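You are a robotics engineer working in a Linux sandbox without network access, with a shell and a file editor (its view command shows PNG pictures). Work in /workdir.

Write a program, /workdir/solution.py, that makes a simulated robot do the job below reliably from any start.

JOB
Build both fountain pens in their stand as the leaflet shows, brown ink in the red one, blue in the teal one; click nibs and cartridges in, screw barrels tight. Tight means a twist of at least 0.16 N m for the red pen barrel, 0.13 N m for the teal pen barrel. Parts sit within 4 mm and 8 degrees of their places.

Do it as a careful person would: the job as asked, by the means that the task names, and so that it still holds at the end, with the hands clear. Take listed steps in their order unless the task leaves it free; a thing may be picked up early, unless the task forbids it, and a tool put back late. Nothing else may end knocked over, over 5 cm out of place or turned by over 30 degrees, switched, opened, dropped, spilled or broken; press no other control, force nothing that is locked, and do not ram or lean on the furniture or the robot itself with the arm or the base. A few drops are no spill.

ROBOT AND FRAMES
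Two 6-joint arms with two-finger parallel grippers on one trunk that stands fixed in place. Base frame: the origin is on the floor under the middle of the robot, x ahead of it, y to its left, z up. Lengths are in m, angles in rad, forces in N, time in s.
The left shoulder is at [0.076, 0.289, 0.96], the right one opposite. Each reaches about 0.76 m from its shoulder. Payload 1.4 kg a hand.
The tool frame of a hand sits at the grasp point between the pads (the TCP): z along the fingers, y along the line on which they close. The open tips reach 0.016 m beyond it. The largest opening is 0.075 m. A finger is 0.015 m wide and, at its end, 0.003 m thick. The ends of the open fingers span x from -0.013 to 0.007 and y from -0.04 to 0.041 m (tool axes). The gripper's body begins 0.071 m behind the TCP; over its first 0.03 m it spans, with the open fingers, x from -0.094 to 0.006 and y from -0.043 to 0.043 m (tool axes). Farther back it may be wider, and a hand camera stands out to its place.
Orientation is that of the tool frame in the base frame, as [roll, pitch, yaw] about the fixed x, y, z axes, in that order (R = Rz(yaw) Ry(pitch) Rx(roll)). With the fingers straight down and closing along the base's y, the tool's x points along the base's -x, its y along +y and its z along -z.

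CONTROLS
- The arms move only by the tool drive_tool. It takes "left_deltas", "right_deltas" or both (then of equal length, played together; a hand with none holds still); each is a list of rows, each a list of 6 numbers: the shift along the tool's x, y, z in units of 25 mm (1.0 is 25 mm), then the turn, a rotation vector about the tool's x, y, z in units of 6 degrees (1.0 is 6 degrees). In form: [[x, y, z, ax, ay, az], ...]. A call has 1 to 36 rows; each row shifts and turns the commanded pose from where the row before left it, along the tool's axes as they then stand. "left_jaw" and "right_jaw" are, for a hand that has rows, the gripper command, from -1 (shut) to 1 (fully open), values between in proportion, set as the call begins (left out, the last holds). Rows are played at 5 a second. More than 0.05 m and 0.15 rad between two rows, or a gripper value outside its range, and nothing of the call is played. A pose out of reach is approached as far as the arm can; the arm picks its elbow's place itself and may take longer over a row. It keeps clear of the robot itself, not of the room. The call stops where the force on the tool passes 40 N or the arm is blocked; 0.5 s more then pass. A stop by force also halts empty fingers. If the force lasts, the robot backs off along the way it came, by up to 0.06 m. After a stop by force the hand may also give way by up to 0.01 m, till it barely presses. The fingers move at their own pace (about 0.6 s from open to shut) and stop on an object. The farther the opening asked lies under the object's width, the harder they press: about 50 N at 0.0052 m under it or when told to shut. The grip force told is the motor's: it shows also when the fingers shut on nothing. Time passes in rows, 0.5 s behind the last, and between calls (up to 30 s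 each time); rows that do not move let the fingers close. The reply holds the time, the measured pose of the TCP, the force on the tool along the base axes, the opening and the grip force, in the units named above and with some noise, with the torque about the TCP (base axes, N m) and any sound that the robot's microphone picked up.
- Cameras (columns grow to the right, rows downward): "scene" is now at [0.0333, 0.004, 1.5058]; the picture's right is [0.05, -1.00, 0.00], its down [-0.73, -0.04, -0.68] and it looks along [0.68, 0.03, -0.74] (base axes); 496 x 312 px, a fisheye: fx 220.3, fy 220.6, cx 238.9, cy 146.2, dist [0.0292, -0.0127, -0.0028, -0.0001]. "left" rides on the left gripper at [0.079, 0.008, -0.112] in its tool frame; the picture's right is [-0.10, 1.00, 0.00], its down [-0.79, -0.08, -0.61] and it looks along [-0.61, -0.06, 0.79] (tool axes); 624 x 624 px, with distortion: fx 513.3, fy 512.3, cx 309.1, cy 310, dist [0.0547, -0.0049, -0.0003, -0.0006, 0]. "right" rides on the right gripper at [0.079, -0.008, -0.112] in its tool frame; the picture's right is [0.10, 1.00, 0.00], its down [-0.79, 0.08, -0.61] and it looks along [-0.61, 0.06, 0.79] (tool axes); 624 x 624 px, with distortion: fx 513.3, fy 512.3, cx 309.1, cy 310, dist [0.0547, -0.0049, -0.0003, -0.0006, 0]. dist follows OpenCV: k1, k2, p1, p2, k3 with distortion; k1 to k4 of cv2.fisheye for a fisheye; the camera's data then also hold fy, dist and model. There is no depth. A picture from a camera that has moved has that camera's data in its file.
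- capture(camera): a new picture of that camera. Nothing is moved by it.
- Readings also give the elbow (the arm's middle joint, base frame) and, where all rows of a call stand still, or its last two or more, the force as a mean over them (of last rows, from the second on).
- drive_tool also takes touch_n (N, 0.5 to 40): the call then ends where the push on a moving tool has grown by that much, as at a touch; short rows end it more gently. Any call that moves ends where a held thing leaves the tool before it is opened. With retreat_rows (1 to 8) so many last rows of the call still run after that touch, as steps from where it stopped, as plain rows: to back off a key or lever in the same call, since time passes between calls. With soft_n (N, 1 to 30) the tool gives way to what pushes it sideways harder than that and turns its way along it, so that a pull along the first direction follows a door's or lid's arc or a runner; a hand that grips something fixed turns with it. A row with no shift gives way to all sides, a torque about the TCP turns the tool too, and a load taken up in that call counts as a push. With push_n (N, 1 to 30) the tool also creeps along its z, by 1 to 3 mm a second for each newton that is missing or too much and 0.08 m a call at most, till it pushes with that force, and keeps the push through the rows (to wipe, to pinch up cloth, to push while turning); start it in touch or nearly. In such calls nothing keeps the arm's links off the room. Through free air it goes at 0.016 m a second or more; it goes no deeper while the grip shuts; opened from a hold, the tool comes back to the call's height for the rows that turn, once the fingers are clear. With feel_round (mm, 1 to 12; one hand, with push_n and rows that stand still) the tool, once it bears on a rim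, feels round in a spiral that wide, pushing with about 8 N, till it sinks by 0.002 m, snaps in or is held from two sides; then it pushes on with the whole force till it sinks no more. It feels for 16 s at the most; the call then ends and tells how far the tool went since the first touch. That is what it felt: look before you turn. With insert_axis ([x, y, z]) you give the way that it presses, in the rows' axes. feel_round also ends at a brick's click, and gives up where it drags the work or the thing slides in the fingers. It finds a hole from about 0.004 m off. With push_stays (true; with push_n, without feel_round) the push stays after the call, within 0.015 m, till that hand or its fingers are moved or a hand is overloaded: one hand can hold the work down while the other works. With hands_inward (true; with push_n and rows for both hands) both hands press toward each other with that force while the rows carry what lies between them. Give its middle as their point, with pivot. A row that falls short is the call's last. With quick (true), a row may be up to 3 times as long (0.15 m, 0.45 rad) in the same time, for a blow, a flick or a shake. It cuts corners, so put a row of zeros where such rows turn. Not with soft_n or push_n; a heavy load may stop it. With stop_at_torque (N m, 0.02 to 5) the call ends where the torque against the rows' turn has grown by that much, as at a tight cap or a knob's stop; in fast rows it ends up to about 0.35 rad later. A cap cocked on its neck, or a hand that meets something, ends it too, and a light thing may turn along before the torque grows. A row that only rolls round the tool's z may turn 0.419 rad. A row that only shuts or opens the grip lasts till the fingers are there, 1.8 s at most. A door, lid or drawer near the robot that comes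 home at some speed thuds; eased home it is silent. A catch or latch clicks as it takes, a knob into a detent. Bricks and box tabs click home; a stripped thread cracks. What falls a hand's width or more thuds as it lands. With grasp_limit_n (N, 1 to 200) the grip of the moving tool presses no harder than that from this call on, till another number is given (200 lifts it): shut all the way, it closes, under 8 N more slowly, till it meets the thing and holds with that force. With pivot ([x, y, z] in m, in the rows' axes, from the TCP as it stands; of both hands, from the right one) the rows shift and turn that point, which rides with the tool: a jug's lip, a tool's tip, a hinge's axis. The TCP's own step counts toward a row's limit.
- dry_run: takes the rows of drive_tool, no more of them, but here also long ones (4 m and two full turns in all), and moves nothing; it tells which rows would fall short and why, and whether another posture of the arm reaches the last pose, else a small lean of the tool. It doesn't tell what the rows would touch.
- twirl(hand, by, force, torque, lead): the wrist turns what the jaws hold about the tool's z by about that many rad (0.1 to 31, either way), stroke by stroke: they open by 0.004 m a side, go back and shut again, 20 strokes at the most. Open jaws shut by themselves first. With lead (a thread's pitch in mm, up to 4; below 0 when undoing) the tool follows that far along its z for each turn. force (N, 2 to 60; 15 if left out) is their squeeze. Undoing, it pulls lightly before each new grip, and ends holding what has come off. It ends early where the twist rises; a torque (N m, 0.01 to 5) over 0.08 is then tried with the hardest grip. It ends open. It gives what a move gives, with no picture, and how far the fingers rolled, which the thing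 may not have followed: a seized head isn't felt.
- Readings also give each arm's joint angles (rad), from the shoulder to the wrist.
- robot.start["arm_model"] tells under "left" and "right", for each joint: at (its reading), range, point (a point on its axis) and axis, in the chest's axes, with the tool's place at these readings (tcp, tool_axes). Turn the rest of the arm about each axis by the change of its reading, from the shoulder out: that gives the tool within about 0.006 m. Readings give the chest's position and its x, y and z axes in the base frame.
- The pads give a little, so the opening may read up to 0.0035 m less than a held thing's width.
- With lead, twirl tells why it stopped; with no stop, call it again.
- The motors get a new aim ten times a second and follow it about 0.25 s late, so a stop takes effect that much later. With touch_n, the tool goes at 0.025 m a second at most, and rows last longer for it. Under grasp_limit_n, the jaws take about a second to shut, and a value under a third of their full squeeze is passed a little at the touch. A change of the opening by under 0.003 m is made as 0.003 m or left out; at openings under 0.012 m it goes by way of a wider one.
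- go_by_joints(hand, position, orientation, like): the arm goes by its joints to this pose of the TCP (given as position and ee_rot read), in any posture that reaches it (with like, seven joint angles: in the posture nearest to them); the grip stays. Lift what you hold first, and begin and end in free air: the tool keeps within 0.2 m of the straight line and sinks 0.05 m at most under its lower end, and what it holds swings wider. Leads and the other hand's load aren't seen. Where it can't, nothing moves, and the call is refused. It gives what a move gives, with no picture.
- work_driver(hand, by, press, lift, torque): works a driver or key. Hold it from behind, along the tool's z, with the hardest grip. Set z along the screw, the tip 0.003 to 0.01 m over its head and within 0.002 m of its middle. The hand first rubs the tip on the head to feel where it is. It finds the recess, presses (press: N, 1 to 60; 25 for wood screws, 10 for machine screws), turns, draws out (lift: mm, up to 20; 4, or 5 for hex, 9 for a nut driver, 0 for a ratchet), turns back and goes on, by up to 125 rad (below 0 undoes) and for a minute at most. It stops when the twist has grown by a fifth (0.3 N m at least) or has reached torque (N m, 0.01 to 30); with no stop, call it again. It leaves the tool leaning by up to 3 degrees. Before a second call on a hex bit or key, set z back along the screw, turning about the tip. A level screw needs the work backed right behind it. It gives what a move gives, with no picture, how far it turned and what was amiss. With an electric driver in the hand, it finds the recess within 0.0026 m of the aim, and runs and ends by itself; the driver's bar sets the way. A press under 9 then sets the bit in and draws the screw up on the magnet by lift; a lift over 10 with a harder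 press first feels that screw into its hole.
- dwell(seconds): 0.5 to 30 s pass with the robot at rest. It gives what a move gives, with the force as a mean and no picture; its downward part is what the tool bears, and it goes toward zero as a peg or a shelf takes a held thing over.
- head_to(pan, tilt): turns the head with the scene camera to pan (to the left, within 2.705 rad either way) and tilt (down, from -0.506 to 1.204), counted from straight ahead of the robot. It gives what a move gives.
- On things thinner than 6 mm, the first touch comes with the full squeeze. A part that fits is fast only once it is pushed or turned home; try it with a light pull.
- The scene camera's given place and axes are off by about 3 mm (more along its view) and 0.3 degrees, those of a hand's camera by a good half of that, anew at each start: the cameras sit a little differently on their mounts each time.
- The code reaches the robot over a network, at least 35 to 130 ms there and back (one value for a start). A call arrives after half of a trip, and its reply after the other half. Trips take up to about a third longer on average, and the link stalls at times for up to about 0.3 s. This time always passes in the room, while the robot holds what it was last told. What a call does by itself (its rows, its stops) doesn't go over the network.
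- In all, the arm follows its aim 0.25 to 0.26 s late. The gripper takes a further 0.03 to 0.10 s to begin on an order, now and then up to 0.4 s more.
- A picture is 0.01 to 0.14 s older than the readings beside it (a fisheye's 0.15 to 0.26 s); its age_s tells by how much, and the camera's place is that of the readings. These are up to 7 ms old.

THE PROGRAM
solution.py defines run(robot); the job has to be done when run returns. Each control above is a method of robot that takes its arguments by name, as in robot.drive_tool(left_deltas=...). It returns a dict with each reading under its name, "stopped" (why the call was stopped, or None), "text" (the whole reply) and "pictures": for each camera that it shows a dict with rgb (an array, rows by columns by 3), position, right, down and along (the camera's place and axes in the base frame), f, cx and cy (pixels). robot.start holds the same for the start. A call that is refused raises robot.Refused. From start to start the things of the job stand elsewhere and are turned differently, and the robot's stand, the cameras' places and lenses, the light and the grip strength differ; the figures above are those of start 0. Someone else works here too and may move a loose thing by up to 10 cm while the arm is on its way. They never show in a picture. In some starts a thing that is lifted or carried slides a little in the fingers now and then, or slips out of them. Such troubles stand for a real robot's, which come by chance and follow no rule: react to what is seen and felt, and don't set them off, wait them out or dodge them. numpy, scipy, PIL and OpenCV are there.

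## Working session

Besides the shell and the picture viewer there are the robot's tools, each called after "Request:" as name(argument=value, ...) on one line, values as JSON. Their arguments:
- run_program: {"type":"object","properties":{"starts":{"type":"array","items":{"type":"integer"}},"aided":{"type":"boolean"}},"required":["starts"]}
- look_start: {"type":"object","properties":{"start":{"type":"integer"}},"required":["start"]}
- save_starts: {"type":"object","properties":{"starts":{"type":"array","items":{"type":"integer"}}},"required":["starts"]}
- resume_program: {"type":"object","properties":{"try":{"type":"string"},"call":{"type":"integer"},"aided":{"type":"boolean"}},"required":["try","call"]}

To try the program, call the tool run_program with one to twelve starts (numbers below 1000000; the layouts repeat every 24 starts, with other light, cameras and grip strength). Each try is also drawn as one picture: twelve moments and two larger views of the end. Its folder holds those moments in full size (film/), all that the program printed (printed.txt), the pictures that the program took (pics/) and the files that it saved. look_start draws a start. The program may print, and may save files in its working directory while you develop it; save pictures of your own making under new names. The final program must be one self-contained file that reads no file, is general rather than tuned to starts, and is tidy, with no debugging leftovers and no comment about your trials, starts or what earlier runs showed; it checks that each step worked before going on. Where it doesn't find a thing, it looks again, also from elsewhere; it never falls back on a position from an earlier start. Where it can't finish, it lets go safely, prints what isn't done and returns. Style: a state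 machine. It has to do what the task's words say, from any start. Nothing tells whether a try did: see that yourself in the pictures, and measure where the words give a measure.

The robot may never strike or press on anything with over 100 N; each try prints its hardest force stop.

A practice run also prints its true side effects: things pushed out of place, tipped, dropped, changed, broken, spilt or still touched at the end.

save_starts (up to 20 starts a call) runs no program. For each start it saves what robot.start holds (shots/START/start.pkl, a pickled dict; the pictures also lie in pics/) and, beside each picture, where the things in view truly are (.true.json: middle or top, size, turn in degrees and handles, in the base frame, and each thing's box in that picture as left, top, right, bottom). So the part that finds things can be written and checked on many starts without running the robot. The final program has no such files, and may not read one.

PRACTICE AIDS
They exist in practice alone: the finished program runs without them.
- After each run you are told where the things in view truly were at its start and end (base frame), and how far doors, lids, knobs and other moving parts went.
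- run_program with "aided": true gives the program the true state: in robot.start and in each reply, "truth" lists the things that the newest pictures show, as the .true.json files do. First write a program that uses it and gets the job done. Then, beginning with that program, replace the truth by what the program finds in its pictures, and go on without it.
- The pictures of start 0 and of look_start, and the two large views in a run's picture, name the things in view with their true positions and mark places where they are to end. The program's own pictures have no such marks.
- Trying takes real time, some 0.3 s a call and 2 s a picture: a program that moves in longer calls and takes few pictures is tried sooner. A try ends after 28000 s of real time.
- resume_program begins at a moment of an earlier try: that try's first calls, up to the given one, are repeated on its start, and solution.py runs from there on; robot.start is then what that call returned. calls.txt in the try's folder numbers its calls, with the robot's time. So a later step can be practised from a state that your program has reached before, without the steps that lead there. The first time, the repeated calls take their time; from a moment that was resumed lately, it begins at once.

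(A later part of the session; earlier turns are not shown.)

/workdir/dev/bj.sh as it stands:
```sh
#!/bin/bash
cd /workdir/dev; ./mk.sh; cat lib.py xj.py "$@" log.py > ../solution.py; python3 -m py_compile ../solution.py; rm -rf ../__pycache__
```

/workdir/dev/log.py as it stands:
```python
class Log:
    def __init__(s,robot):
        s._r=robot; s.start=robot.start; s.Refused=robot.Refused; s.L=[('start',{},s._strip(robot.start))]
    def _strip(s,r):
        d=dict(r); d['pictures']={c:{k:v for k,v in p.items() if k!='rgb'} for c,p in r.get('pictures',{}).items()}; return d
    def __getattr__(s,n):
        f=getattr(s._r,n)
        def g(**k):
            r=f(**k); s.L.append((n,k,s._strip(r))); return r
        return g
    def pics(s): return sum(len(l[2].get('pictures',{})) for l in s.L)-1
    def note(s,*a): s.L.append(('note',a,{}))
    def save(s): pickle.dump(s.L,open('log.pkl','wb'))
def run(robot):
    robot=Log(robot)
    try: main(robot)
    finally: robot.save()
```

```bash
cd /workdir/dev; cat src/j_job.py
```

```text
# ---------------------------------------------------------------------------------------------
# The job
# ---------------------------------------------------------------------------------------------

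HEAD_VIEWS = ((0.0, 1.0), (0.25, 1.15), (-0.25, 0.85), (0.5, 0.9), (-0.5, 1.1))
MOST_TROUBLES = 9
PRESS_FORCES = (5, 9, 12, 14.5, 17, 19, 21, 24, 27)
ROCKING_FORCE = 2.0


class Job:
    """The state machine. Each state does one step, checks it, and returns the next state."""

    def __init__(self, robot):
        self.rig = Rig(robot)
        self.world = self.rig.world
        self.bench = Bench(self.world)
        self.order = self.part = self.view = self.screwing = None
        self.last_seen, self.drawn_aside = {}, []
        self.troubles = 0

    def run(self):
        state = self.survey
        while state:
            try:
                state = state()
            except Trouble as trouble:
                print(f"{self.part.name if self.part else 'table'}: {trouble}")
                self.troubles += 1
                if self.part:
                    self.part.troubles += 1
                state = None if state == self.finish else self.recover if self.troubles < 4 * MOST_TROUBLES else self.finish
        self.report()

    # States

    def survey(self):
        """Takes the arms out of the way and finds the big things."""
        for hand in sorted(HANDS, key=lambda hand: self.world.tool(hand).p[0]):
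            self.rig.park(hand)
        for pan, tilt in HEAD_VIEWS:
            if self.bench.survey(self.rig.head_picture(pan, tilt)):
                break
        if self.bench.overview is None:
            raise Trouble("the stand, the holders and the leaflet are not all to be seen")
        for part in self.bench.parts:
            if part.parent is None and (part.local is not None or part.kind is NIB):
                self.lose(part)
                self.bench.find_lying(self.bench.overview, part)
        return self.choose

    def choose(self):
        """Takes the parts in the leaflet's order; within a step, the farther pen comes first."""
        kinds = (CAP, NIB, INK, BARREL)
        parts = self.order = self.order or sorted(self.bench.parts, key=lambda part: (kinds.index(part.kind), -self.socket(part)[0]))
        due = [part for part in parts if not part.done and max(part.troubles, self.troubles / 3) < MOST_TROUBLES
               and all(other.done for other in parts[:parts.index(part)] if other.cap is part.cap)]
        held = [part for part in parts if part.held]
        self.part = (held + due + [None])[0]
        if self.part is None:
            return self.finish
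        if self.part.held:
            return self.insert if self.part in due else self.lay
        if self.part.local is None:
            return self.find
        return self.check if self.part.parent is self.part.base else self.pick

    def find(self):
        """Looks for a part whose place is not known: with the head, then with the hands, all over the table."""
        part, world, bench = self.part, self.world, self.bench
        for pan, tilt in HEAD_VIEWS[1:3]:
            if bench.find_lying(self.rig.head_picture(pan, tilt), part) and part.troubles % 3 != 2:
                return self.pick
            world.forget(part)
        places = [part.place(world).along(part.shape.length / 2)]
        places += [world.pose(part.holder) @ part.kind.slot.along(0.03)] if part.holder else []
        spots = bench.search_spots(self.last_seen.get(part, places[0]))
        while places or len(spots):
            place = places.pop(0) if places else spots[0]
            if self.watch(nearest_hand(place), place[None], view_from_above, distances=(0.27, 0.33, 0.4)):
                if bench.find_standing(self.view, part) or bench.find_lying(self.view, part):
                    return self.choose
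                sight = spots - world.eye(self.view).p
                spots = spots[~(bench.in_sight(self.view, spots) & (norm(sight) < 0.46) & (unit(sight)[:, 2] < -0.5))]
            spots = spots[norm(spots - place) > 0.035]
        part.troubles += 3
        raise Trouble("it is nowhere to be seen")

    def pick(self):
        part = self.part
        grip = self.choose_grip(part)
        if grip:
            self.approach(part, grip)
        if grip and part.parent is None:
            first, grip = grip, self.choose_grip(part, like=grip)
            if grip not in (first, None):
                self.approach(part, grip)
        if not grip:
            return self.make_room
        self.close_in(part, grip)
        self.grab(part, grip)
        self.lift(part)
        return self.insert

    def make_room(self):
        """Looks closely at a part that offers no good grip. A holder that is in the way is drawn aside;
        failing that, a poor grip has to do, even one that brushes the light leaflet."""
        part, world = self.part, self.world
        middle = world.pose(part).along(part.shape.length / 2)
        hand = nearest_hand(middle)
        part.troubles += 0.5
        if part.parent is None and self.watch(hand, middle[None], view_from_above, distances=(0.2, 0.25, 0.32)):
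            self.spot_again(hand, part)
        if self.choose_grip(part):
            return self.choose
        holder = min(self.bench.holders, key=lambda holder: HOLDER.distance(holder.local.inv() @ middle[None]))
        if part.parent is None and holder not in self.drawn_aside:
            grips, shifts = holder_grips(world, holder), freeing_shifts(world, holder, part)
            if grips and shifts:
                self.draw_aside(holder, *grips[0], shifts[0])
                return self.choose
        part.cramped = True
        self.bench.let_leaflet_give(middle)
        if not self.choose_grip(part):
            raise Trouble("there is no grip on it")
        return self.choose

    def insert(self):
        """Lines the held part up over its base, with the other hand's camera as a second eye, and lowers it in."""
        part, world, rig = self.part, self.world, self.rig
        hand, kind, helper = part.parent, part.kind, OTHER[part.parent]
        score, spin = placing_spin(world, hand, part, part.local)
        if not np.isfinite(score):
            return self.lay

        def tool(rise):
            lifted = 0 if kind is CAP else part.cap.offset(world)[2]
            return carrying(part.local, part.place(world, rise - lifted), spin)

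        self.go(hand, tool(kind.entry + SEAT_ROOM), tool(kind.lowered))
        self.allow_slip(part)
        seen = self.look(hand)
        mouth = part.place(world, kind.entry).p
        own_sight = unit((mouth - world.tool(hand) @ world.arms[hand].mount.p) * LEVEL)
        targets = np.array([mouth, world.pose(part).p, world.pose(part).along(kind.reach - 10 * MM)])
        if not self.watch(helper, targets, lambda sight: side_view(sight, own_sight), [part, part.base]):
            raise Trouble("the other hand finds no place to watch from")
        if not (seen.get(part.base) or self.seen.get(part.base)):
            raise Trouble(f"the {part.base.name} is not where it was")
        self.settle_over(part, tool)
        rig.sounds = ""
        for attempt in range(6):
            came_along = not self.line_up(part, tool)
            rig.swing(hand, tool(kind.entry - 5 * MM).p[2] - world.tool(hand).p[2])
            rig.slide(hand, tool(min(kind.lowered, kind.entry - 18 * MM)), free=False)
            self.allow_contact(part)
            self.allow_sway(part.cap, 2.5 * DEG)
            self.look(helper)
            print("lowered", part.offset(world) / MM, self.seen.get(part), self.seen.get(part.base))
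            if came_along or part.has_entered(world):
                break
            rig.slide(hand, world.tool(hand).shifted((kind.entry + 10 * MM - part.offset(world)[2]) * UP))
            self.allow_slip(part, 0.3)
            self.allow_sway(part.cap, DEG, lift=5 * MM)
        else:
            raise Trouble("it does not find its way in")
        if kind is INK:
            return self.press
        self.release(part)
        return self.check

    def check(self):
        """Looks at a part in its base, and tells what it still needs."""
        part, world = self.part, self.world
        wanted, height = ([part, part.base], 0) if part.tight else ([part], part.shape.length - 0.015)
        middle = part.place(world).along(height)
        looks = [self.look(hand) for hand in HANDS if self.sees(hand, middle)]
        for hand in sorted(HANDS, key=lambda hand: norm(middle - arm_base(hand))):
            shown = any(all(map(seen.get, wanted)) for seen in looks)
            if not shown and self.watch(hand, middle + np.outer([-0.015, 0.015], UP), side_view, wanted):
                looks.append(self.seen)
        if not any(seen.get(part) for seen in looks):
            self.lose(part)
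            raise Trouble("it is not in its place")
        rise = part.offset(world)[2]
        print("check", part.name, part.offset(world) / MM)
        if part.kind is BARREL and not part.tight:
            return self.hold
        if part.kind is BARREL and rise > 2.6 * MM:
            part.tight = False
            raise Trouble("it is tight, but not down")
        home = part.clicked or part.kind not in (NIB, INK) or (part.presses > 1 and rise < 0.4 * part.kind.loose)
        if not home or rise > (2.2 if part.kind is INK else 3) * MM:
            return self.press if part.troubles < MOST_TROUBLES else self.choose
        part.done = True
        self.bench.put_in_base(part, 0.0, 0.1 * MM)
        print(f"The {part.name} is in.")
        return self.choose

    def press(self):
        """Presses a part straight down till it clicks."""
        part, world, rig = self.part, self.world, self.rig
        if not part.held:
            grips = pressing_grips(world, part)
            if not grips:
                raise Trouble("there is no grip to press it with")
            grip = grips[int(part.troubles) // 2 % min(3, len(grips))]
            rig.sounds = ""
            self.approach(part, grip)
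            self.close_in(part, grip)
            self.grab(part, grip)
        try:
            self.straighten(part)
            self.bear_down(part)
        finally:
            part.clicked = "snap" in rig.sounds
            self.release(part, 0.0 if part.clicked else None)
        part.presses += 1
        part.troubles += part.kind is CAP or not part.clicked
        return self.check

    def hold(self):
        """One hand takes the cap, so that the pen does not turn along with its barrel."""
        barrel, world, rig = self.part, self.world, self.rig
        plans = screwing_plans(world, barrel.cap)
        if not plans:
            raise Trouble("there is no room for both hands")
        self.screwing = plan = plans[min(3 * int(barrel.troubles), len(plans) - 1)]
        print("plan", plan.hold.hand, plan.hold.tilt / DEG, plan.hold.spin / DEG, plan.hold.height, plan.turn.tilt / DEG, plan.turn.spin / DEG, plan.turn.height, plan.angle / DEG)
        rig.park(plan.turn.hand)
        self.approach(barrel.cap, plan.hold, TURN_GAP)
        self.close_in(barrel.cap, plan.hold, TURN_GAP)
        self.shut_on(barrel.cap, plan.hold.hand)
        world.doubt(barrel.cap, 1.5 * DEG * LEVEL, 0)
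        return self.reach

    def reach(self):
        """The other hand goes round the barrel."""
        self.approach(self.part, self.screwing.turn, TURN_GAP, alone=False)
        self.close_in(self.part, self.screwing.turn, TURN_GAP)
        return self.turn

    def turn(self):
        """One stroke. The fingers slip on the barrel before they overdo it; they squeeze harder once it is down."""
        barrel, world, rig, plan = self.part, self.world, self.rig, self.screwing
        hand, pen = plan.turn.hand, world.pose(barrel)
        rig.sounds = ""
        self.shut_on(barrel, hand, plan.squeeze)
        upright = Pose(p=np.r_[self.socket(barrel)[:2], pen.p[2] - 3 * MM])
        rig.follow(hand, rig.readings_for(hand, plan.stroke(pen, upright)), free=False, rest=3)
        plan.felt(barrel, self.twist())
        print("stroke", round(barrel.turned / DEG), plan.squeeze, "%.3f" % self.twist(), rig.sounds, barrel.offset(world)[2] / MM, angle_between(pen.axis, UP) / DEG, barrel.cap.offset(world)[2] / MM)
        if "crack" in rig.sounds:
            barrel.troubles = MOST_TROUBLES
            raise Trouble("its thread cracked")
        barrel.tight = plan.is_tight(barrel)
        if not barrel.tight and len(plan.twists) * plan.angle > 1.2 * THREAD:
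            raise Trouble("it does not get tight")
        return self.let_go if barrel.tight else self.turn_back

    def turn_back(self):
        """The open fingers go back round the barrel for the next stroke."""
        barrel, world, rig, plan = self.part, self.world, self.rig, self.screwing
        hand = plan.turn.hand
        rig.follow(hand, rig.readings_for(hand, plan.stroke(world.pose(barrel))[::-1]), gap=TURN_GAP, wait=3)
        world.doubt(barrel.cap, 0.4 * DEG * LEVEL, 0.4 * MM * UP)
        world.doubt(barrel, 0, 0.4 * MM * UP)
        if self.look(hand).get(barrel) is False:
            raise Trouble("it is not to be seen between the fingers")
        rig.settle(hand, plan.stroke(world.pose(barrel))[0], 1.5 * MM, slack=(UP, 2), tries=2)
        return self.turn

    def let_go(self):
        barrel, plan = self.part, self.screwing
        print(f"The {barrel.name} took a twist of {max(plan.twists):.2f} N m.")
        for hand in (plan.turn.hand, plan.hold.hand):
            self.rig.relax(hand)
        for hand in (plan.turn.hand, plan.hold.hand):
            self.rig.jaw(hand, TURN_GAP)
            self.back_off(hand)
        self.allow_sway(barrel.cap, 1.5 * DEG, MM)
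        self.bench.put_in_base(barrel, 0.0, 2 * MM)
        return self.check

    def lay(self):
        """Lays the held part on a free spot, turned so that it can be taken up in a better grip."""
        part, world, rig = self.part, self.world, self.rig
        hand, spin = part.parent, grip_on(part).spin
        rig.park(OTHER[hand])
        for room in (0.06, 0.045, 0.03):
            poses = laying_poses(world, part, self.bench.free_spots(room, hand))[:12:3]
            tool = next((tool for tool in (carrying(part.local, pose, spin) for pose in poses)
                         if rig.travel(hand, tool.shifted(0.035 * UP))), None)
            if tool:
                break
        else:
            return self.set_down
        self.allow_slip(part)
        self.look(hand)
        for height in (10, 5, 0, -4):
            if not rig.pressed(hand):
                rig.slide(hand, tool.shifted(height * MM * UP), free=height > 5)
        rig.relax(hand)
        pose = world.pose(part)
        rig.jaw(hand, 2 * part.shape.radius + 14 * MM)
        middle = pose.along(part.kind.waist) * LEVEL + (TABLE + part.shape.radius) * UP
        world.put_lying(part, lying_pose(middle, part.kind.waist, bearing(pose.axis)), 5 * MM)
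< truncated lines 308-349 >
...ing = [part.name for part in self.bench.parts if not part.done]
        print("Not done: " + ", ".join(missing) if missing else "Both pens are built.")

    # Looking

    def socket(self, part):
        return part.cap.place(self.world).p

    def look(self, hand):
        """Takes a picture with a hand's camera; gives, for each thing that should show, whether it does."""
        for part in self.bench.parts:
            if part.held and self.rig.gap(part.parent) < 2.5 * MM:
                self.lose(part)
                raise Trouble("it slipped out of the fingers")
        self.view = self.rig.picture(hand)
        world, before = self.world, self.world.snapshot()
        self.seen = world.observe(self.view)
        at_stake = [self.bench.stand, *self.bench.holders, self.part, self.part.base]
        missed = [thing for thing in dict.fromkeys(at_stake) if self.seen.get(thing) is False]
        if missed:
            first = world.snapshot()
            world.restore(before)
            for thing in missed:
                self.doubt_anew(thing)
            seen = world.observe(self.view, missed)
            if any(map(seen.get, missed)):
                self.seen = seen
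            else:
                world.restore(first)
        return self.seen

    def doubt_anew(self, thing):
        """Allows for a thing having moved more than was expected."""
        if thing.parent in HANDS:
            self.allow_slip(thing, 3)
        elif thing.parent is None:
            self.world.doubt(thing, 4 * DEG * UP, 7 * MM * LEVEL)
        elif thing.done:
            self.allow_sway(thing.cap, 2 * DEG, 3 * MM)
        elif thing.parent is thing.base:
            self.bench.put_in_base(thing, thing.offset(self.world)[2], 3 * MM)
        else:
            self.bench.put_in_slot(thing, thing.parent)

    def sees(self, hand, point):
        seen_from = (self.world.tool(hand) @ self.world.arms[hand].mount).inv() @ point
        return seen_from[2] < 0.36 and angle_between(seen_from, UP) < 28 * DEG

    def watch(self, hand, targets, merit, wanted=(), **options):
        """Takes a hand's camera to where it sees the target points, and looks. While one of the `wanted`
        things does not show, it tries other sides. False if it gets to no such place."""
        tried = []

        def rate(sight):
            return merit(sight) - 3 * sum(max(0, 1 - angle_between(sight, old) / (30 * DEG)) for old in tried)

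        while len(tried) < 3 and not (tried and all(map(self.seen.get, wanted))):
            if not any(self.rig.travel(hand, tool, gap=FULL_GAP)
                       for tool in viewpoints(self.world, hand, targets, rate, **options)[:6]):
                break
            self.look(hand)
            tried.append(unit(np.mean(targets, axis=0) - self.world.eye(self.view).p))
        return bool(tried)

    def look_over(self, hand, block):
        """Makes sure that the stand or a holder is where it was."""
        self.world.doubt(block, 0.3 * DEG * UP, MM * LEVEL)
        if not any(map(self.look(hand).get, self.world.family(block))):
            raise Trouble(f"the {block.name} is not where it was")

    def spot_again(self, hand, part):
        """Looks at a part that lies on the table; it may have rolled or been moved."""
        expected = part.local
        self.lose(part)
        self.look(hand)
        if not self.bench.find_lying(self.view, part, expected):
            raise Trouble("it is not where it was")

    def lose(self, part):
        if part.local is not None:
            self.last_seen[part] = self.world.pose(part).p
        self.world.forget(part)

    def allow_slip(self, part, amount=1.0):
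        self.world.doubt(part, amount * np.array([0.1, 4, 0.1]) * DEG, amount * np.array([2, 0.05, 2]) * MM)

    def allow_sway(self, cap, tilt, lift=0.1 * MM):
        """The pen on this cap may have been tilted, or drawn up in its socket."""
        if cap.done:
            self.world.put(cap, cap.base, cap.seat, tilt * LEVEL, 0.3 * MM * LEVEL + lift * UP, 12 * MM)

    def allow_contact(self, part):
        self.allow_slip(part, 0.5)
        self.world.shake(part.parent, 2.0)

    # Moving

    def go(self, hand, tool, then, alone=True, **options):
        """Travels to a tool pose; the other arm is parked first if it is in the way there or at the pose after."""
        if alone and not arms_apart(self.world, hand, [tool, then]):
            self.rig.park(OTHER[hand])
        if not self.rig.travel(hand, tool, **options):
            if alone:
                self.rig.park(OTHER[hand])
            if not self.rig.travel(hand, tool, **options):
                raise Trouble(f"the {hand} arm finds no free way")

    def choose_grip(self, part, like=None):
        """A grip with which the part can be put in, or else laid down anew; `like` is kept while it will do."""
        world, pose = self.world, self.world.pose(part)
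        grips = fetching_grips(world, part)
        if not grips and is_lying(pose):
            grips = ranked(rate_moving_grips(world, part))
        same = [grip for grip in grips if like and (grip.hand, grip.tilt) == (like.hand, like.tilt)]
        if same and np.isfinite(rate_grips(world, part, [like], [pose], 0.04)[0]):
            return like
        return grips[int(part.troubles) // 2 % min(3, len(grips))] if grips else None

    def approach(self, part, grip, gap=None, alone=True):
        """Travels to a hand's breadth from the grip, and makes sure that the part is there."""
        world, hand = self.world, grip.hand
        pose = world.pose(part)
        back = 0.06 if joint_margin(world.arms[hand].read_joints(grip.tool(pose, 0.06))) > 0.05 else 0.04
        self.go(hand, grip.tool(pose, back), grip.tool(pose), alone, gap=gap or grip.opening(part) + 8 * MM)
        if part.parent is None:
            self.spot_again(hand, part)
        else:
            self.look_over(hand, part.parent if part.parent in self.bench.holders else self.bench.stand)

    def close_in(self, part, grip, gap=None):
        """Brings the open fingers round the part, correcting by sight on the way."""
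        world, rig, hand = self.world, self.rig, grip.hand
        lying, seen, gap = part.parent is None, False, gap or grip.opening(part)
        last = hover(grip.tool(world.pose(part)), gap) if lying else 0
        for back, tolerance, slack in ((0.025, 1.8 * MM, 3), (last, 1.4 * MM, 1)):
            rig.slide(hand, grip.tool(world.pose(part), back), gap=gap)
            seen |= any(map(self.look(hand).get, world.family(part)))
            if not seen:
                if part.troubles >= 2 and not part.done:
                    self.lose(part)
                raise Trouble(f"the {part.name} is not to be seen before the fingers")
            goal = grip.tool(world.pose(part), back)
            if rig.settle(hand, goal, tolerance, slack=(goal.axis, slack)) > 5 * MM:
                raise Trouble("the fingers do not get to their place")
        if lying and not rig.pressed(hand):
            rig.slide(hand, grip.tool(world.pose(part), -0.003), free=False)
        if lying and (grip.skew or abs(np.sin(grip.spin)) > 0.2):
            # Leaning fingers get deeper once they are nearly shut.
            rig.jaw(hand, 2 * part.shape.radius + 3 * MM)
            rig.slide(hand, grip.tool(world.pose(part), -0.003).shifted(-3 * MM * UP), free=False, rest=2)

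    def line_up(self, part, tool):
        """Looks from both sides and corrects, till the held part needs no more correcting.
        False if it sits in the mouth of its base already, and has lifted the pen."""
        world, hand = self.world, part.parent
        for _ in range(3):
            seen = [self.look(eye).get(part) for eye in (hand, OTHER[hand])]
            if part.in_mouth(world) and part.cap.offset(world)[2] > 3 * MM:
                return False
            if not any(seen) and part.troubles < 1:
                raise Trouble("it is not to be seen in the fingers")
            before = world.pose(part).p
            self.settle_over(part, tool)
            if norm(world.pose(part).p - before) < 4 * MM:
                break
        return True

    def settle_over(self, part, tool):
        """Brings the held part's foot onto the shoulder's arc through the mouth of its base; `tool` gives the
        tool's pose for a rise over the seat."""
        hand, foot = part.parent, part.local.p
        if not can_place(self.world, part, tool(part.kind.lowered)):
            raise Trouble("it has turned in the fingers")
        goal, beyond = (self.rig.on_shoulder_arc(hand, tool(part.kind.entry - 1.5 * MM), height) for height in (0.015, 0.016))
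        off = self.rig.settle(hand, goal, 0.5 * MM, foot, (unit(beyond @ foot - goal @ foot), 13), 2.5 * DEG, tries=8)
        print("lined", round(off / MM, 2), part.offset(self.world) / MM)

    def straighten(self, part):
        """Sets a held part that has entered its base upright, where the shoulder alone will take it home."""
        world, hand, mouth = self.world, part.parent, part.local.along(part.kind.entry)
        tool = world.tool(hand).turned(rot_between(world.pose(part).axis, UP), world.tool(hand) @ mouth)
        home = tool.shifted(np.r_[self.socket(part)[:2], part.place(world, part.kind.entry + 2 * MM).p[2]] - tool @ mouth)
        self.rig.slide(hand, self.rig.on_shoulder_arc(hand, home, max(part.kind.loose - 2 * MM, 0)), free=False)

    def bear_down(self, part):
        """Presses harder step by step, as far as the arm can; a stretched arm gains by pressing a little outward."""
        rig, hand = self.rig, part.parent
        q, point = rig.joints(hand), part.local.along(part.kind.reach + 5 * MM)
        outward = unit((self.world.tool(hand).p - arm_base(hand)) * LEVEL)
        across = ROCKING_FORCE * np.cross(outward, UP)

        def aims(forces):
            return [(force, aim) for force in forces if (aim := rig.bearing_aim(hand, q, point, force)) is not None]

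        for newtons in PRESS_FORCES[:2] if part.kind is CAP else PRESS_FORCES:
            within_reach = aims(newtons * (share * outward - UP) for share in np.arange(0, 0.45, 0.05))
            if not within_reach or "snap" in rig.sounds:
                break
            force, aim = within_reach[0]
            rig.send(hand, [aim], rest=2)
            print("press", newtons, rig.force(hand), rig.sounds, force @ outward)
            if newtons > 14 and "snap" not in rig.sounds:
                rig.send(hand, [side for _, side in aims([force + across, force - across]) for _ in range(3)] + [aim])
                print("press", newtons + 0.5, rig.force(hand), rig.sounds)
        rig.send(hand, [aim for _, aim in aims([-5 * UP, 0 * UP])], rest=2)

    def draw_aside(self, holder, hand, grip, shift):
        world, rig = self.world, self.rig
        self.go(hand, (holder.local @ grip).shifted(0.05 * UP), holder.local @ grip, gap=FULL_GAP)
        self.look_over(hand, holder)
        rig.settle(hand, (holder.local @ grip).shifted(0.035 * UP), 1.5 * MM, slack=(UP, 4))
        rig.slide(hand, holder.local @ grip)
        rig.jaw(hand, 0)
        if abs(rig.gap(hand) - HOLDER.size[1]) > 6 * MM:
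            raise Trouble("the fingers missed the holder")
        self.drawn_aside.append(holder)
        before = world.tool(hand)
        rig.slide(hand, before.shifted(shift), free=False)
        rig.relax(hand)
        holder.local = holder.local.shifted((world.tool(hand).p - before.p) * LEVEL)
        world.doubt(holder, 2 * DEG * UP, 3 * MM * LEVEL)
        rig.jaw(hand, FULL_GAP)
        self.back_off(hand, upward=True)
        self.look_over(hand, holder)

    def shut_on(self, part, hand, squeeze=FULL_SQUEEZE):
        self.rig.jaw(hand, 0, squeeze)
        width = (self.rig.gap(hand) + 1.4 * MM) / (2 * part.shape.radius)
        if not (0.55 < width < 1.4 if part.parent is None else abs(width - 1) * part.shape.radius < 1.2 * MM):
            raise Trouble(f"the {hand} fingers closed to {self.rig.gap(hand) / MM:.1f} mm")

    def grab(self, part, grip):
        world, hand = self.world, grip.hand
        self.shut_on(part, hand)
        part.local = part.local.turned(rot_z(grip.skew), part.local.along(grip.height))
        world.hand_over(part, hand, grip.height)
        world.doubt(part, 3 * DEG, np.array([1, 3, 1.5]) * MM)
        for height in (grip.height - 0.01, grip.height + 0.01):
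            world.constrain(part, height, EY, 0, 0.2 * MM)
        world.doubt(part, 0.3 * grip.skew, 0.005 * grip.skew)

    def lift(self, part):
        hand = part.parent
        self.rig.slide(hand, self.world.tool(hand).shifted(0.04 * UP), free=False)
        self.allow_slip(part)
        self.look(hand)

    def release(self, part, rise=None):
        """Lets go of a part that stands in its base."""
        hand = part.parent
        self.rig.relax(hand)
        self.rig.jaw(hand, 2 * part.shape.radius + 16 * MM)
        self.bench.put_in_base(part, part.kind.loose if rise is None else rise, 4 * MM)
        if part.kind is not CAP:
            self.world.doubt(part.cap, DEG * LEVEL, 0)
        self.back_off(hand)

    def withdraw(self, hand):
        """Takes a hand up from the work. It keeps a part unless that stands in its base."""
        world, rig = self.world, self.rig
        part = next((part for part in self.bench.parts if part.parent == hand), None)
        if part and rig.gap(hand) < 2.5 * MM:
            self.lose(part)
        if part and part.held and (part.has_entered(world) or part.in_mouth(world)):
            self.release(part)
        elif world.tool(hand).p[2] < TABLE + 0.2:
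            rig.relax(hand)
            if not (part and part.held):
                rig.jaw(hand, max(rig.gap(hand), TURN_GAP))
            self.back_off(hand, upward=bool(part))

    def back_off(self, hand, upward=False):
        tool = self.world.tool(hand)
        inward = unit((arm_base(hand) - tool.p) * LEVEL)
        for way in (UP, unit(UP + 0.4 * inward), unit(UP + inward)) if upward else (-tool.axis, unit(UP - tool.axis), UP):
            if joint_margin(self.world.arms[hand].read_joints(tool.shifted(0.05 * way))) > 0:
                return self.rig.slide(hand, tool.shifted(0.05 * way), free=False)

    def twist(self):
        """The twist between the two hands about the pen's axis, as read."""
        pen, plan = self.world.pose(self.part), self.screwing
        return (self.rig.twist_on(plan.turn.hand, pen) - self.rig.twist_on(plan.hold.hand, pen)) / 2


def nearest_hand(point):
    return min(HANDS, key=lambda hand: norm(point - arm_base(hand)))


def view_from_above(sight):
    return -sight[2]


def side_view(sight, other_sight=None):
    """Rates a line of sight: best is one from the side and, if another is given, across that."""
    across = 1 if other_sight is None else norm(np.cross(sight, other_sight))
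    return 1.5 * across * (1 - 0.5 * sight[2] ** 2) - 2 * max(0, 0.3 + sight[2])


def run(robot):
    Job(robot).run()
```

```bash
cd /workdir/dev; ./bj.sh; cp -r src src_035; ls -la ../solution.py; cat tr.sh
```

```text
-rw-r--r-- 1 agent agent 145094 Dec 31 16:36 ../solution.py
#!/bin/bash
# tr.sh RUN [width] : the trace without looks and routine lines; repeated failures are folded
python3 - "$1" "${2:-300}" <<'P'
import sys,re,glob
f=glob.glob('/workdir/runs/%s/trace.txt'%sys.argv[1])[0]; W=int(sys.argv[2]); L=[]; look=0
for l in open(f):
    l=l.rstrip().replace(' section','').replace('cartridge','ink')
    m=re.match(r'  look (\d+)',l)
    if m: look=int(m[1]); continue
    if l.startswith('    ') and 'File' not in l or re.match(r'== (survey|recover|check|let_go)|The .* is in',l): continue
    m=re.match(r'== (\w+) (.*?) +call (\d+)',l)
    if m: L.append('%s %s @%s #%d'%(m[1],m[2],m[3],look+1)); continue
    if not L: L.append('')
    m=re.match(r'press (\d+)',l)
    if m: L[-1]+=' '+m[1]+('*' if 'snap' in l else ''); continue
    m=re.match(r'stroke \d+ (\d+) (\S+)',l)
    if m: L[-1]+=' %d'%round(100*float(m[2]))+('!' if 'crack' in l else ''); continue
    l=re.sub(r'^(red|teal|brown|blue) \w+: ','!',l); l=re.sub(r'^check \w+ \w+','ck',l).replace('lowered','lo').replace('True','T').replace('False','F').replace('None','-')
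    l=re.sub(r'-?\d+\.\d*',lambda m:'%.0f'%float(m[0]) if abs(float(m[0]))>9 else '%.1f'%float(m[0]) if abs(float(m[0]))>.2 or not l.startswith('plan') else '%.0f'%(1000*float(m[0])),l) if 'twist' not in l else l
    L[-1]+=' ; '+re.sub(r' +',' ',l)
prev=None;k=0
for l in L:
    key=re.sub(r'[@#]\d+','',l)
    if key==prev: k+=1; continue
    if k: print('   (x%d more)'%k); k=0
    print(l[:W]); prev=key
if k: print('   (x%d more)'%k)
P
```

Request:
run_program(starts=[16,13,11,17], aided=true)

```text
start 16: the program ran to its end; ended at 1889 s after 902 calls; force stops 0; side effects: none; picture: runs/035_start16/film.png
truly, at the start (base frame, m): pen stand middle [0.405, 0.037, 0.756], turned 43.0 degrees; red desk pen cap middle [0.45, 0.284, 0.794], turned -15.0 degrees; teal desk pen cap middle [0.423, -0.119, 0.794], turned 4.0 degrees; red nib section middle [0.641, -0.152, 0.748], turned -109.0 degrees; brown ink cartridge middle [0.373, -0.122, 0.793], turned 4.0 degrees; red pen barrel middle [0.498, 0.27, 0.823], turned -15.0 degrees; teal nib section middle [0.521, 0.169, 0.748], turned 38.0 degrees; blue ink cartridge middle [0.401, 0.297, 0.793], turned -15.0 degrees; teal pen barrel middle [0.473, -0.116, 0.823], turned 4.0 degrees; pen part holder middle [0.398, -0.12, 0.772], turned 4.0 degrees; pen part holder middle [0.425, 0.29, 0.772], turned -15.0 degrees; pen leaflet middle [0.674, 0.1, 0.873], turned -90.0 degrees
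truly, at the end (base frame, m): pen stand middle [0.405, 0.038, 0.756], turned 43.0 degrees; red desk pen cap middle [0.372, 0.007, 0.778], turned 14.0 degrees; teal desk pen cap middle [0.438, 0.068, 0.778], turned 4.0 degrees; red nib section middle [0.372, 0.007, 0.8], turned 106.0 degrees; red pen barrel middle [0.372, 0.007, 0.857], turned 47.0 degrees; teal nib section middle [0.438, 0.068, 0.8], turned 73.0 degrees; teal pen barrel middle [0.438, 0.068, 0.857], turned 1.0 degrees; pen part holder middle [0.425, 0.29, 0.772], turned -15.0 degrees; pen part holder middle [0.398, -0.12, 0.772], turned 4.0 degrees
0 troubles; Both pens are built.

start 13: the program ran to its end; ended at 1853 s after 935 calls; force stops 0; side effects: none; picture: runs/035_start13/film.png
truly, at the start (base frame, m): pen stand middle [0.483, -0.077, 0.756], turned -21.0 degrees; teal desk pen cap middle [0.548, -0.213, 0.794], turned 7.0 degrees; red nib section middle [0.635, -0.209, 0.748], turned -7.0 degrees; brown ink cartridge middle [0.498, -0.219, 0.793], turned 7.0 degrees; red pen barrel middle [0.595, 0.152, 0.823], turned -20.0 degrees; teal nib section middle [0.542, 0.049, 0.748], turned 98.0 degrees; teal pen barrel middle [0.597, -0.207, 0.823], turned 7.0 degrees; pen part holder middle [0.523, -0.216, 0.772], turned 7.0 degrees; pen part holder middle [0.525, 0.178, 0.772], turned -20.0 degrees
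truly, at the end (base frame, m): pen stand middle [0.483, -0.077, 0.756], turned -21.0 degrees; red desk pen cap middle [0.442, -0.061, 0.778], turned -41.0 degrees; teal desk pen cap middle [0.525, -0.093, 0.778], turned 10.0 degrees; red nib section middle [0.442, -0.061, 0.8], turned 79.0 degrees; red pen barrel middle [0.442, -0.061, 0.857], turned -130.0 degrees; teal nib section middle [0.525, -0.093, 0.8], turned 113.0 degrees; teal pen barrel middle [0.525, -0.093, 0.857], turned -45.0 degrees; pen part holder middle [0.519, -0.189, 0.772], turned 6.0 degrees; pen part holder middle [0.525, 0.178, 0.772], turned -20.0 degrees
0 troubles; Both pens are built.

start 11: the program ran to its end; ended at 2581 s after 1344 calls; force stops 0; side effects: none; picture: runs/035_start11/film.png
truly, at the start (base frame, m): pen stand middle [0.578, 0.021, 0.756], turned 47.0 degrees; teal desk pen cap middle [0.441, -0.101, 0.794], turned -43.0 degrees; red nib section middle [0.494, 0.112, 0.748], turned 128.0 degrees; brown ink cartridge middle [0.405, -0.066, 0.793], turned -43.0 degrees; red pen barrel middle [0.72, 0.168, 0.823], turned -25.0 degrees; teal nib section middle [0.446, 0.007, 0.748], turned 16.0 degrees; teal pen barrel middle [0.478, -0.135, 0.823], turned -43.0 degrees; pen part holder middle [0.423, -0.084, 0.772], turned -43.0 degrees
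truly, at the end (base frame, m): pen stand middle [0.578, 0.021, 0.756], turned 47.0 degrees; red desk pen cap middle [0.257, -0.121, 0.748], turned 151.0 degrees; teal desk pen cap middle [0.609, 0.054, 0.778], turned -48.0 degrees; red pen barrel middle [0.72, 0.168, 0.823], turned -25.0 degrees; teal nib section middle [0.609, 0.054, 0.8], turned -179.0 degrees; teal pen barrel middle [0.609, 0.054, 0.857], turned -47.0 degrees; pen part holder middle [0.423, -0.084, 0.772], turned -43.0 degrees
12 troubles; Not done: brown cartridge, red barrel

start 17: the program ran to its end; ended at 2597 s after 1339 calls; force stops 0; side effects: none; picture: runs/035_start17/film.png
truly, at the start (base frame, m): pen stand middle [0.543, 0.092, 0.756], turned 78.0 degrees; red desk pen cap middle [0.524, 0.269, 0.794], turned -10.0 degrees; teal desk pen cap middle [0.531, -0.091, 0.794], turned 30.0 degrees; red nib section middle [0.457, 0.025, 0.748], turned -170.0 degrees; brown ink cartridge middle [0.488, -0.115, 0.793], turned 30.0 degrees; red pen barrel middle [0.573, 0.26, 0.823], turned -10.0 degrees; teal nib section middle [0.411, 0.114, 0.748], turned 47.0 degrees; teal pen barrel middle [0.575, -0.066, 0.823], turned 30.0 degrees; pen part holder middle [0.51, -0.103, 0.772], turned 30.0 degrees; pen part holder middle [0.499, 0.274, 0.772], turned -10.0 degrees
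truly, at the end (base frame, m): pen stand middle [0.543, 0.092, 0.756], turned 78.0 degrees; red desk pen cap middle [0.534, 0.048, 0.778], turned -31.0 degrees; teal desk pen cap middle [0.552, 0.137, 0.778], turned 12.0 degrees; red nib section middle [0.534, 0.048, 0.8], turned -149.0 degrees; red pen barrel middle [0.534, 0.048, 0.857], turned -71.0 degrees; teal nib section middle [0.552, 0.137, 0.8], turned 164.0 degrees; teal pen barrel middle [0.552, 0.137, 0.857], turned 11.0 degrees; pen part holder middle [0.5, 0.274, 0.772], turned -11.0 degrees
2 troubles; Both pens are built.
```

```bash
cd /workdir/dev; ./tr.sh 035_start11 260; echo; ./tr.sh 035_start17 200 | grep -n '!' 
```

```text
pick teal cap @8 #1
insert teal cap @21 #5 ; lined 0.6 [-1.6 5.4 40] ; lined 0.6 [-1.7 5.3 40] ; lo [-0.4 0.5 2.2] - T ; ck [ 0.2 -0.2 0.1]
pick red cap @51 #12
insert red cap @69 #16 ; !it has turned in the fingers
insert red cap @86 #18 ; lined 0.5 [-1.5 4.7 36] ; lined 0.5 [-1.0 3.7 35] ; lo [ 0.7 -0.7 1.1] - T ; ck [-0.2 -0.1 0.2]
pick teal nib @110 #25
insert teal nib @135 #29
lay teal nib @135 #29
pick teal nib @148 #31
insert teal nib @166 #35 ; lined 0.6 [-0.3 3.9 55] ; lined 0.6 [-0.5 3.9 55] ; lo [-0.1 -0.8 7.1] - T ; ck [-0.1 0.3 1.2]
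press teal nib @200 #43 5 9 12 14* ; ck [-0.3 0.2 -0.8]
pick red nib @222 #47
insert red nib @238 #51
lay red nib @238 #51
pick red nib @254 #53
insert red nib @278 #58 ; lined 0.3 [-1.6 3.6 52] ; lined 0.5 [-1.4 3.0 51] ; lo [ 0.4 -0.6 7.4] T T ; ck [0.2 0.0 1.1]
press red nib @307 #65 5 9 12 14* ; ck [ 0.1 -0.2 -1.4]
pick blue ink @342 #69
insert blue ink @355 #73 ; lined 0.6 [-1.3 2.3 20 ] ; lined 0.5 [-0.9 2.1 21] ; lo [ 0.5 -0.3 5.3] - T
press blue ink @373 #78 5 9 12 14 15 17* ; ck [-0.0 0.0 -0.2]
pick brown ink @385 #79
insert brown ink @406 #83 ; lined 0.6 [-3.2 1.0 26] ; lined 1.1 [-3.3 0.7 26] ; lo [ 0.1 -1.7 10] T T ; lined 0.8 [-2.7 0.3 10] ; lo [-0.8 -0.7 10] T T ; !it has turned in the fingers
insert brown ink @478 #93
lay brown ink @478 #93
set_down brown ink @478 #93
find brown ink @483 #93
pick brown ink @485 #93 ; !it is not where it was
find brown ink @500 #94
pick brown ink @502 #94 ; !it is not where it was
find brown ink @514 #95
pick brown ink @540 #102 ; !it is not where it was
find brown ink @554 #103
pick brown ink @556 #103 ; !it is not where it was
find brown ink @568 #104
pick brown ink @570 #104 ; !it is not where it was
find brown ink @582 #105
pick brown ink @602 #109
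insert brown ink @621 #113
lay brown ink @621 #113
pick brown ink @635 #115
insert brown ink @649 #119 ; !the red nib is not where it was
lay brown ink @676 #123
pick teal barrel @689 #125
insert teal barrel @705 #129 ; lined 0.6 [-0.9 3.2 55] ; lined 0.6 [-1.1 3.4 55] ; lo [ 0.2 -0.5 13] T T ; ck [0.0 0.3 3.7]
hold teal barrel @742 #136 ; plan left 69 300 51 65 80 64 30
reach teal barrel @760 #139 11 7 10 ; !the right arm was stopped (out of reach) ; ck [0.1 0.2 3.2]
hold teal barrel @818 #145 ; plan left 69 300 56 65 80 64 30
reach teal barrel @833 #148 ; !the right arm does not reach that far ; ck [0.1 0.1 3.3]
hold teal barrel @860 #151 ; plan left 67 300 51 65 80 64 20
reach teal barrel @871 #154 13 11 8 9 10 10 8 7 10 11 12 11 10 15 13 10 13 13 9 12 13 ; !the right arm was stopped (out of reach) ; !the right arm does not follow ; ck [0.1 0.2 2.9 ]
hold teal barrel @1048 #178 ; plan left 71 300 56 58 70 50 20
reach teal barrel @1065 #181 9 13 10 10 12 12 13 10 10 12 8 8 15 12 8 12 7 10 11 7 8 15 9 9 12 8 10 14 20 20 37 35 ; The teal barrel took a twist of 0.28 N m. ; ck [-0.1 0.5 0.4]
finish  @1259 #216 ; Not done: brown ink, red barrel

1:pick teal cap @8 #1 ; !the left arm does not reach that far
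5:pick teal nib @150 #22 ; !it is not where it was
```

View /workdir/runs/035_start11/film.png

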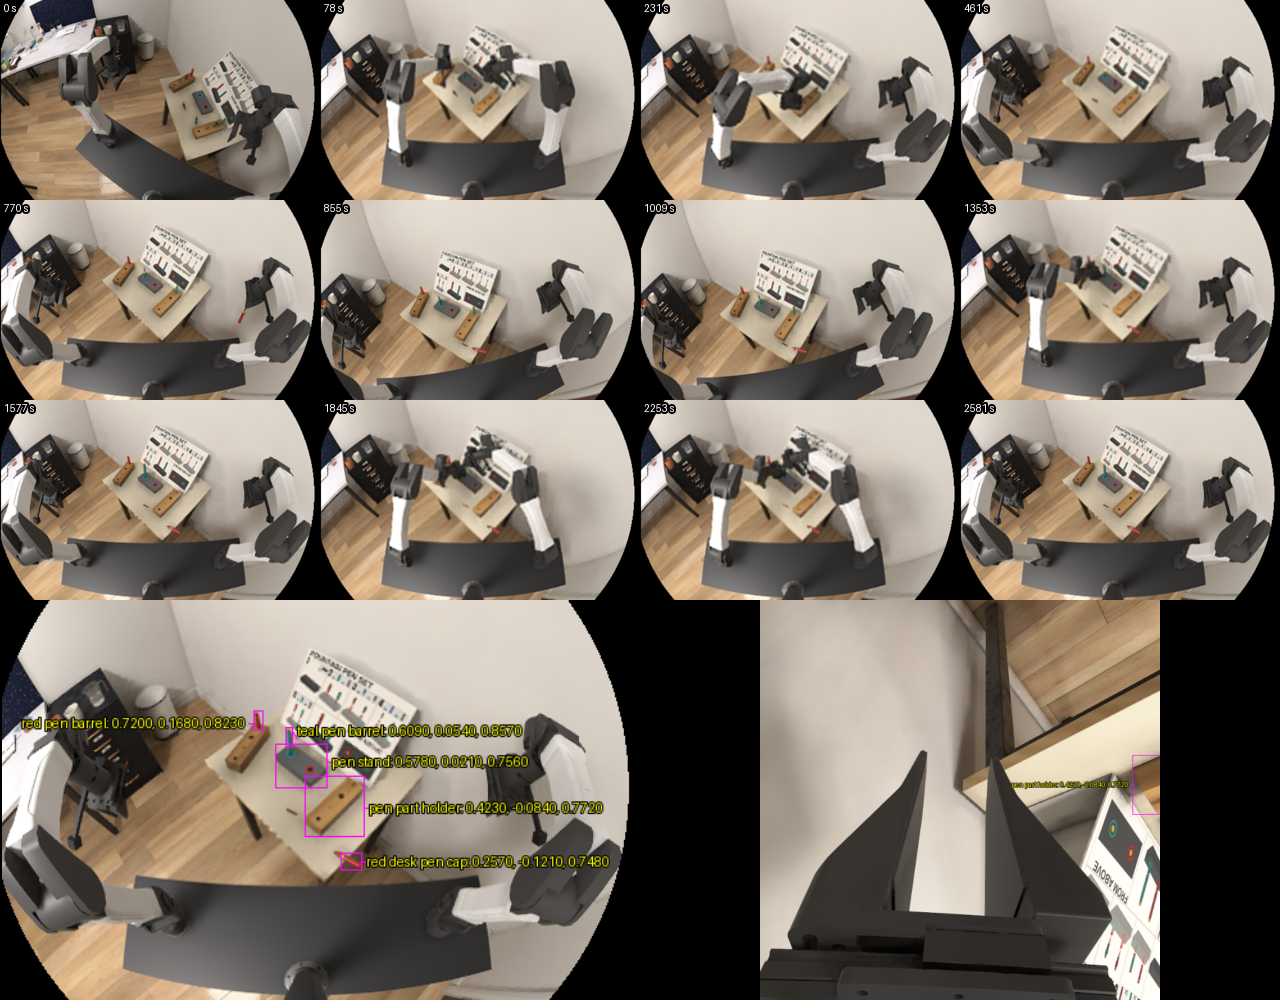

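```bash
cd /workdir/dev; awk '/== insert brown/{f=1} f{print; n++} n>34{exit}' ../runs/035_start11/trace.txt | cut -c1-170; cat src/f2_kinds.py; python3 om.py 5 0.45 035_start11:83,84,85,86,87,88,89,90,91,92
```

```text
== insert brown cartridge  call 406 t 677 cpu 57
  look 83 r d [ 0.  -0.1  0.2] rednib:90 sta:100 teanib:76 redbar:84 brocar:71 redcap:97 teacap:89 hol:93 blucar:95
  look 84 l d [-0.8  1.3 -0.5] teabar:82 sta:97 rednib:70 teanib:77 redcap:97 teacap:82 blucar:96 brocar:92 hol:100
lined 0.57 [-3.17  1.   26.37]
  look 85 r d [ 0.3  0.2 -0.5] rednib:93 sta:100 redbar:83 teanib:79 brocar:50 redcap:92 teacap:89 blucar:81 hol:100
  look 86 l d [ 0.3 -0.5 -0.1] teabar:83 sta:97 rednib:78 teanib:80 redcap:94 teacap:88 blucar:93 brocar:77 hol:100
lined 1.09 [-3.27  0.74 25.88]
  look 87 l d [ 0.5 -0.4 -0.1] teabar:80 sta:98 teanib:78 rednib:71 redcap:94 teacap:85 blucar:96 brocar:71 hol:100
lowered [ 0.13 -1.67  9.95] True True
  look 88 r d [ 0.2 -0.7 -0.7] sta:82 rednib:84 teanib:78 brocar:40 redbar:93 redcap:97 teacap:85 hol:100
  look 89 l d [ 0.9 -0.3  0.1] teabar:81 sta:98 redcap:48 teanib:84 rednib:43 teacap:88 blucar:96 brocar:79 hol:100
lined 0.85 [-2.67  0.27 10.01]
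  look 90 l d [ 0.8 -0.1  0.1] teabar:83 sta:97 teanib:82 rednib:67 redcap:89 teacap:85 blucar:96 brocar:61
lowered [-0.78 -0.73  9.65] True True
  look 91 r d [-0.5  0.1 -0.5] sta:96 rednib:83 teanib:77 teacap:86 redcap:96 brocar:67 redbar:81 hol:100
  look 92 l d [ 0.9 -0.2  0.1] teabar:79 sta:98 rednib:77 teanib:79 redcap:90 teacap:88 blucar:96 brocar:75
brown cartridge: it has turned in the fingers
== recover brown cartridge  call 466 t 743 cpu 65
== survey brown cartridge  call 471 t 752 cpu 65
== insert brown cartridge  call 478 t 770 cpu 66
== lay brown cartridge  call 478 t 770 cpu 66
== set_down brown cartridge  call 478 t 770 cpu 67
== find brown cartridge  call 483 t 786 cpu 67
== pick brown cartridge  call 485 t 787 cpu 67
  look 93 l d [0.8 0.9 0.6] hol:100 redbar:93 sta:95
brown cartridge: it is not where it was
== recover brown cartridge  call 488 t 796 cpu 68
== survey brown cartridge  call 494 t 805 cpu 68
== find brown cartridge  call 500 t 820 cpu 69
== pick brown cartridge  call 502 t 822 cpu 69
  look 94 l d [0.1 0.8 0.6] redbar:98 hol:100
brown cartridge: it is not where it was
== recover brown cartridge  call 506 t 835 cpu 71
== survey brown cartridge  call 509 t 840 cpu 71
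== find brown cartridge  call 514 t 852 cpu 72
# ---------------------------------------------------------------------------------------------
# The parts
# ---------------------------------------------------------------------------------------------


class Kind:
    """A kind of part. Heights are in mm: `seat` on its base; over that, `entry` where it first meets the
    base, `lowered` where the fingers let it go, and `loose` where it then rests. On the part itself, the
    fingertips come down to `reach`, or take it at `waist` if it lies. `slot` is its place in a holder."""

    def __init__(self, name, shape, slot=None, **heights):
        self.name, self.shape = name, shape
        self.slot = slot and Pose(p=np.array(slot) * MM)
        self.seat, self.entry, self.lowered, self.loose, self.reach, self.waist = (
            heights[key] * MM for key in ("seat", "entry", "lowered", "loose", "reach", "waist"))


CAP = Kind("cap", cap_shape, (25, 0, 24), seat=8, entry=24, lowered=3, loose=0, reach=33, waist=49)
NIB = Kind("nib section", nib_shape, seat=21, entry=39, lowered=9, loose=1.3, reach=43, waist=46)
INK = Kind("cartridge", cartridge_shape, (-25, 0, 34), seat=51, entry=11, lowered=2, loose=5, reach=18, waist=29)
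BARREL = Kind("barrel", barrel_shape, (75, 0, 46), seat=51, entry=38, lowered=4, loose=3, reach=24, waist=34)
COLOUR_NAMES = {RED: "red", TEAL: "teal", BROWN: "brown", BLUE: "blue"}
INK_FOR = {RED: BROWN, TEAL: BLUE}


class Part(Thing):
    def __init__(self, kind, colour, base):
        super().__init__(f"{COLOUR_NAMES[colour]} {kind.name}", kind.shape(colour), colour)
        self.kind, self.base = kind, base
        self.seat = Pose(p=(SOCKET_X[colour] if kind is CAP else 0, 0, kind.seat))
        self.cap = self if kind is CAP else base.cap
        self.holder = None
        self.cramped = self.clicked = self.tight = self.done = False
        self.troubles = self.presses = self.turned = 0
        self.free_twists = []

    @property
    def held(self):
        return self.parent in HANDS

    def place(self, world, rise=0.0):
        """Its pose in the room once it is in, or this far above that."""
        return world.pose(self.base) @ self.seat.shifted(rise * UP)

    def offset(self, world):
        """Where its foot is against where it belongs."""
        return self.place(world).inv() @ world.pose(self).p

    def has_entered(self, world):
        offset = self.offset(world)
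        return offset[2] < self.kind.entry - 2.2 * MM and norm(offset[:2]) < 5 * MM

    def in_mouth(self, world):
        """A cartridge is gripped by the nib section as soon as its neck is in."""
        offset = self.offset(world)
        return self.kind is INK and offset[2] < self.kind.entry + MM and norm(offset[:2]) < 1.5 * MM
```

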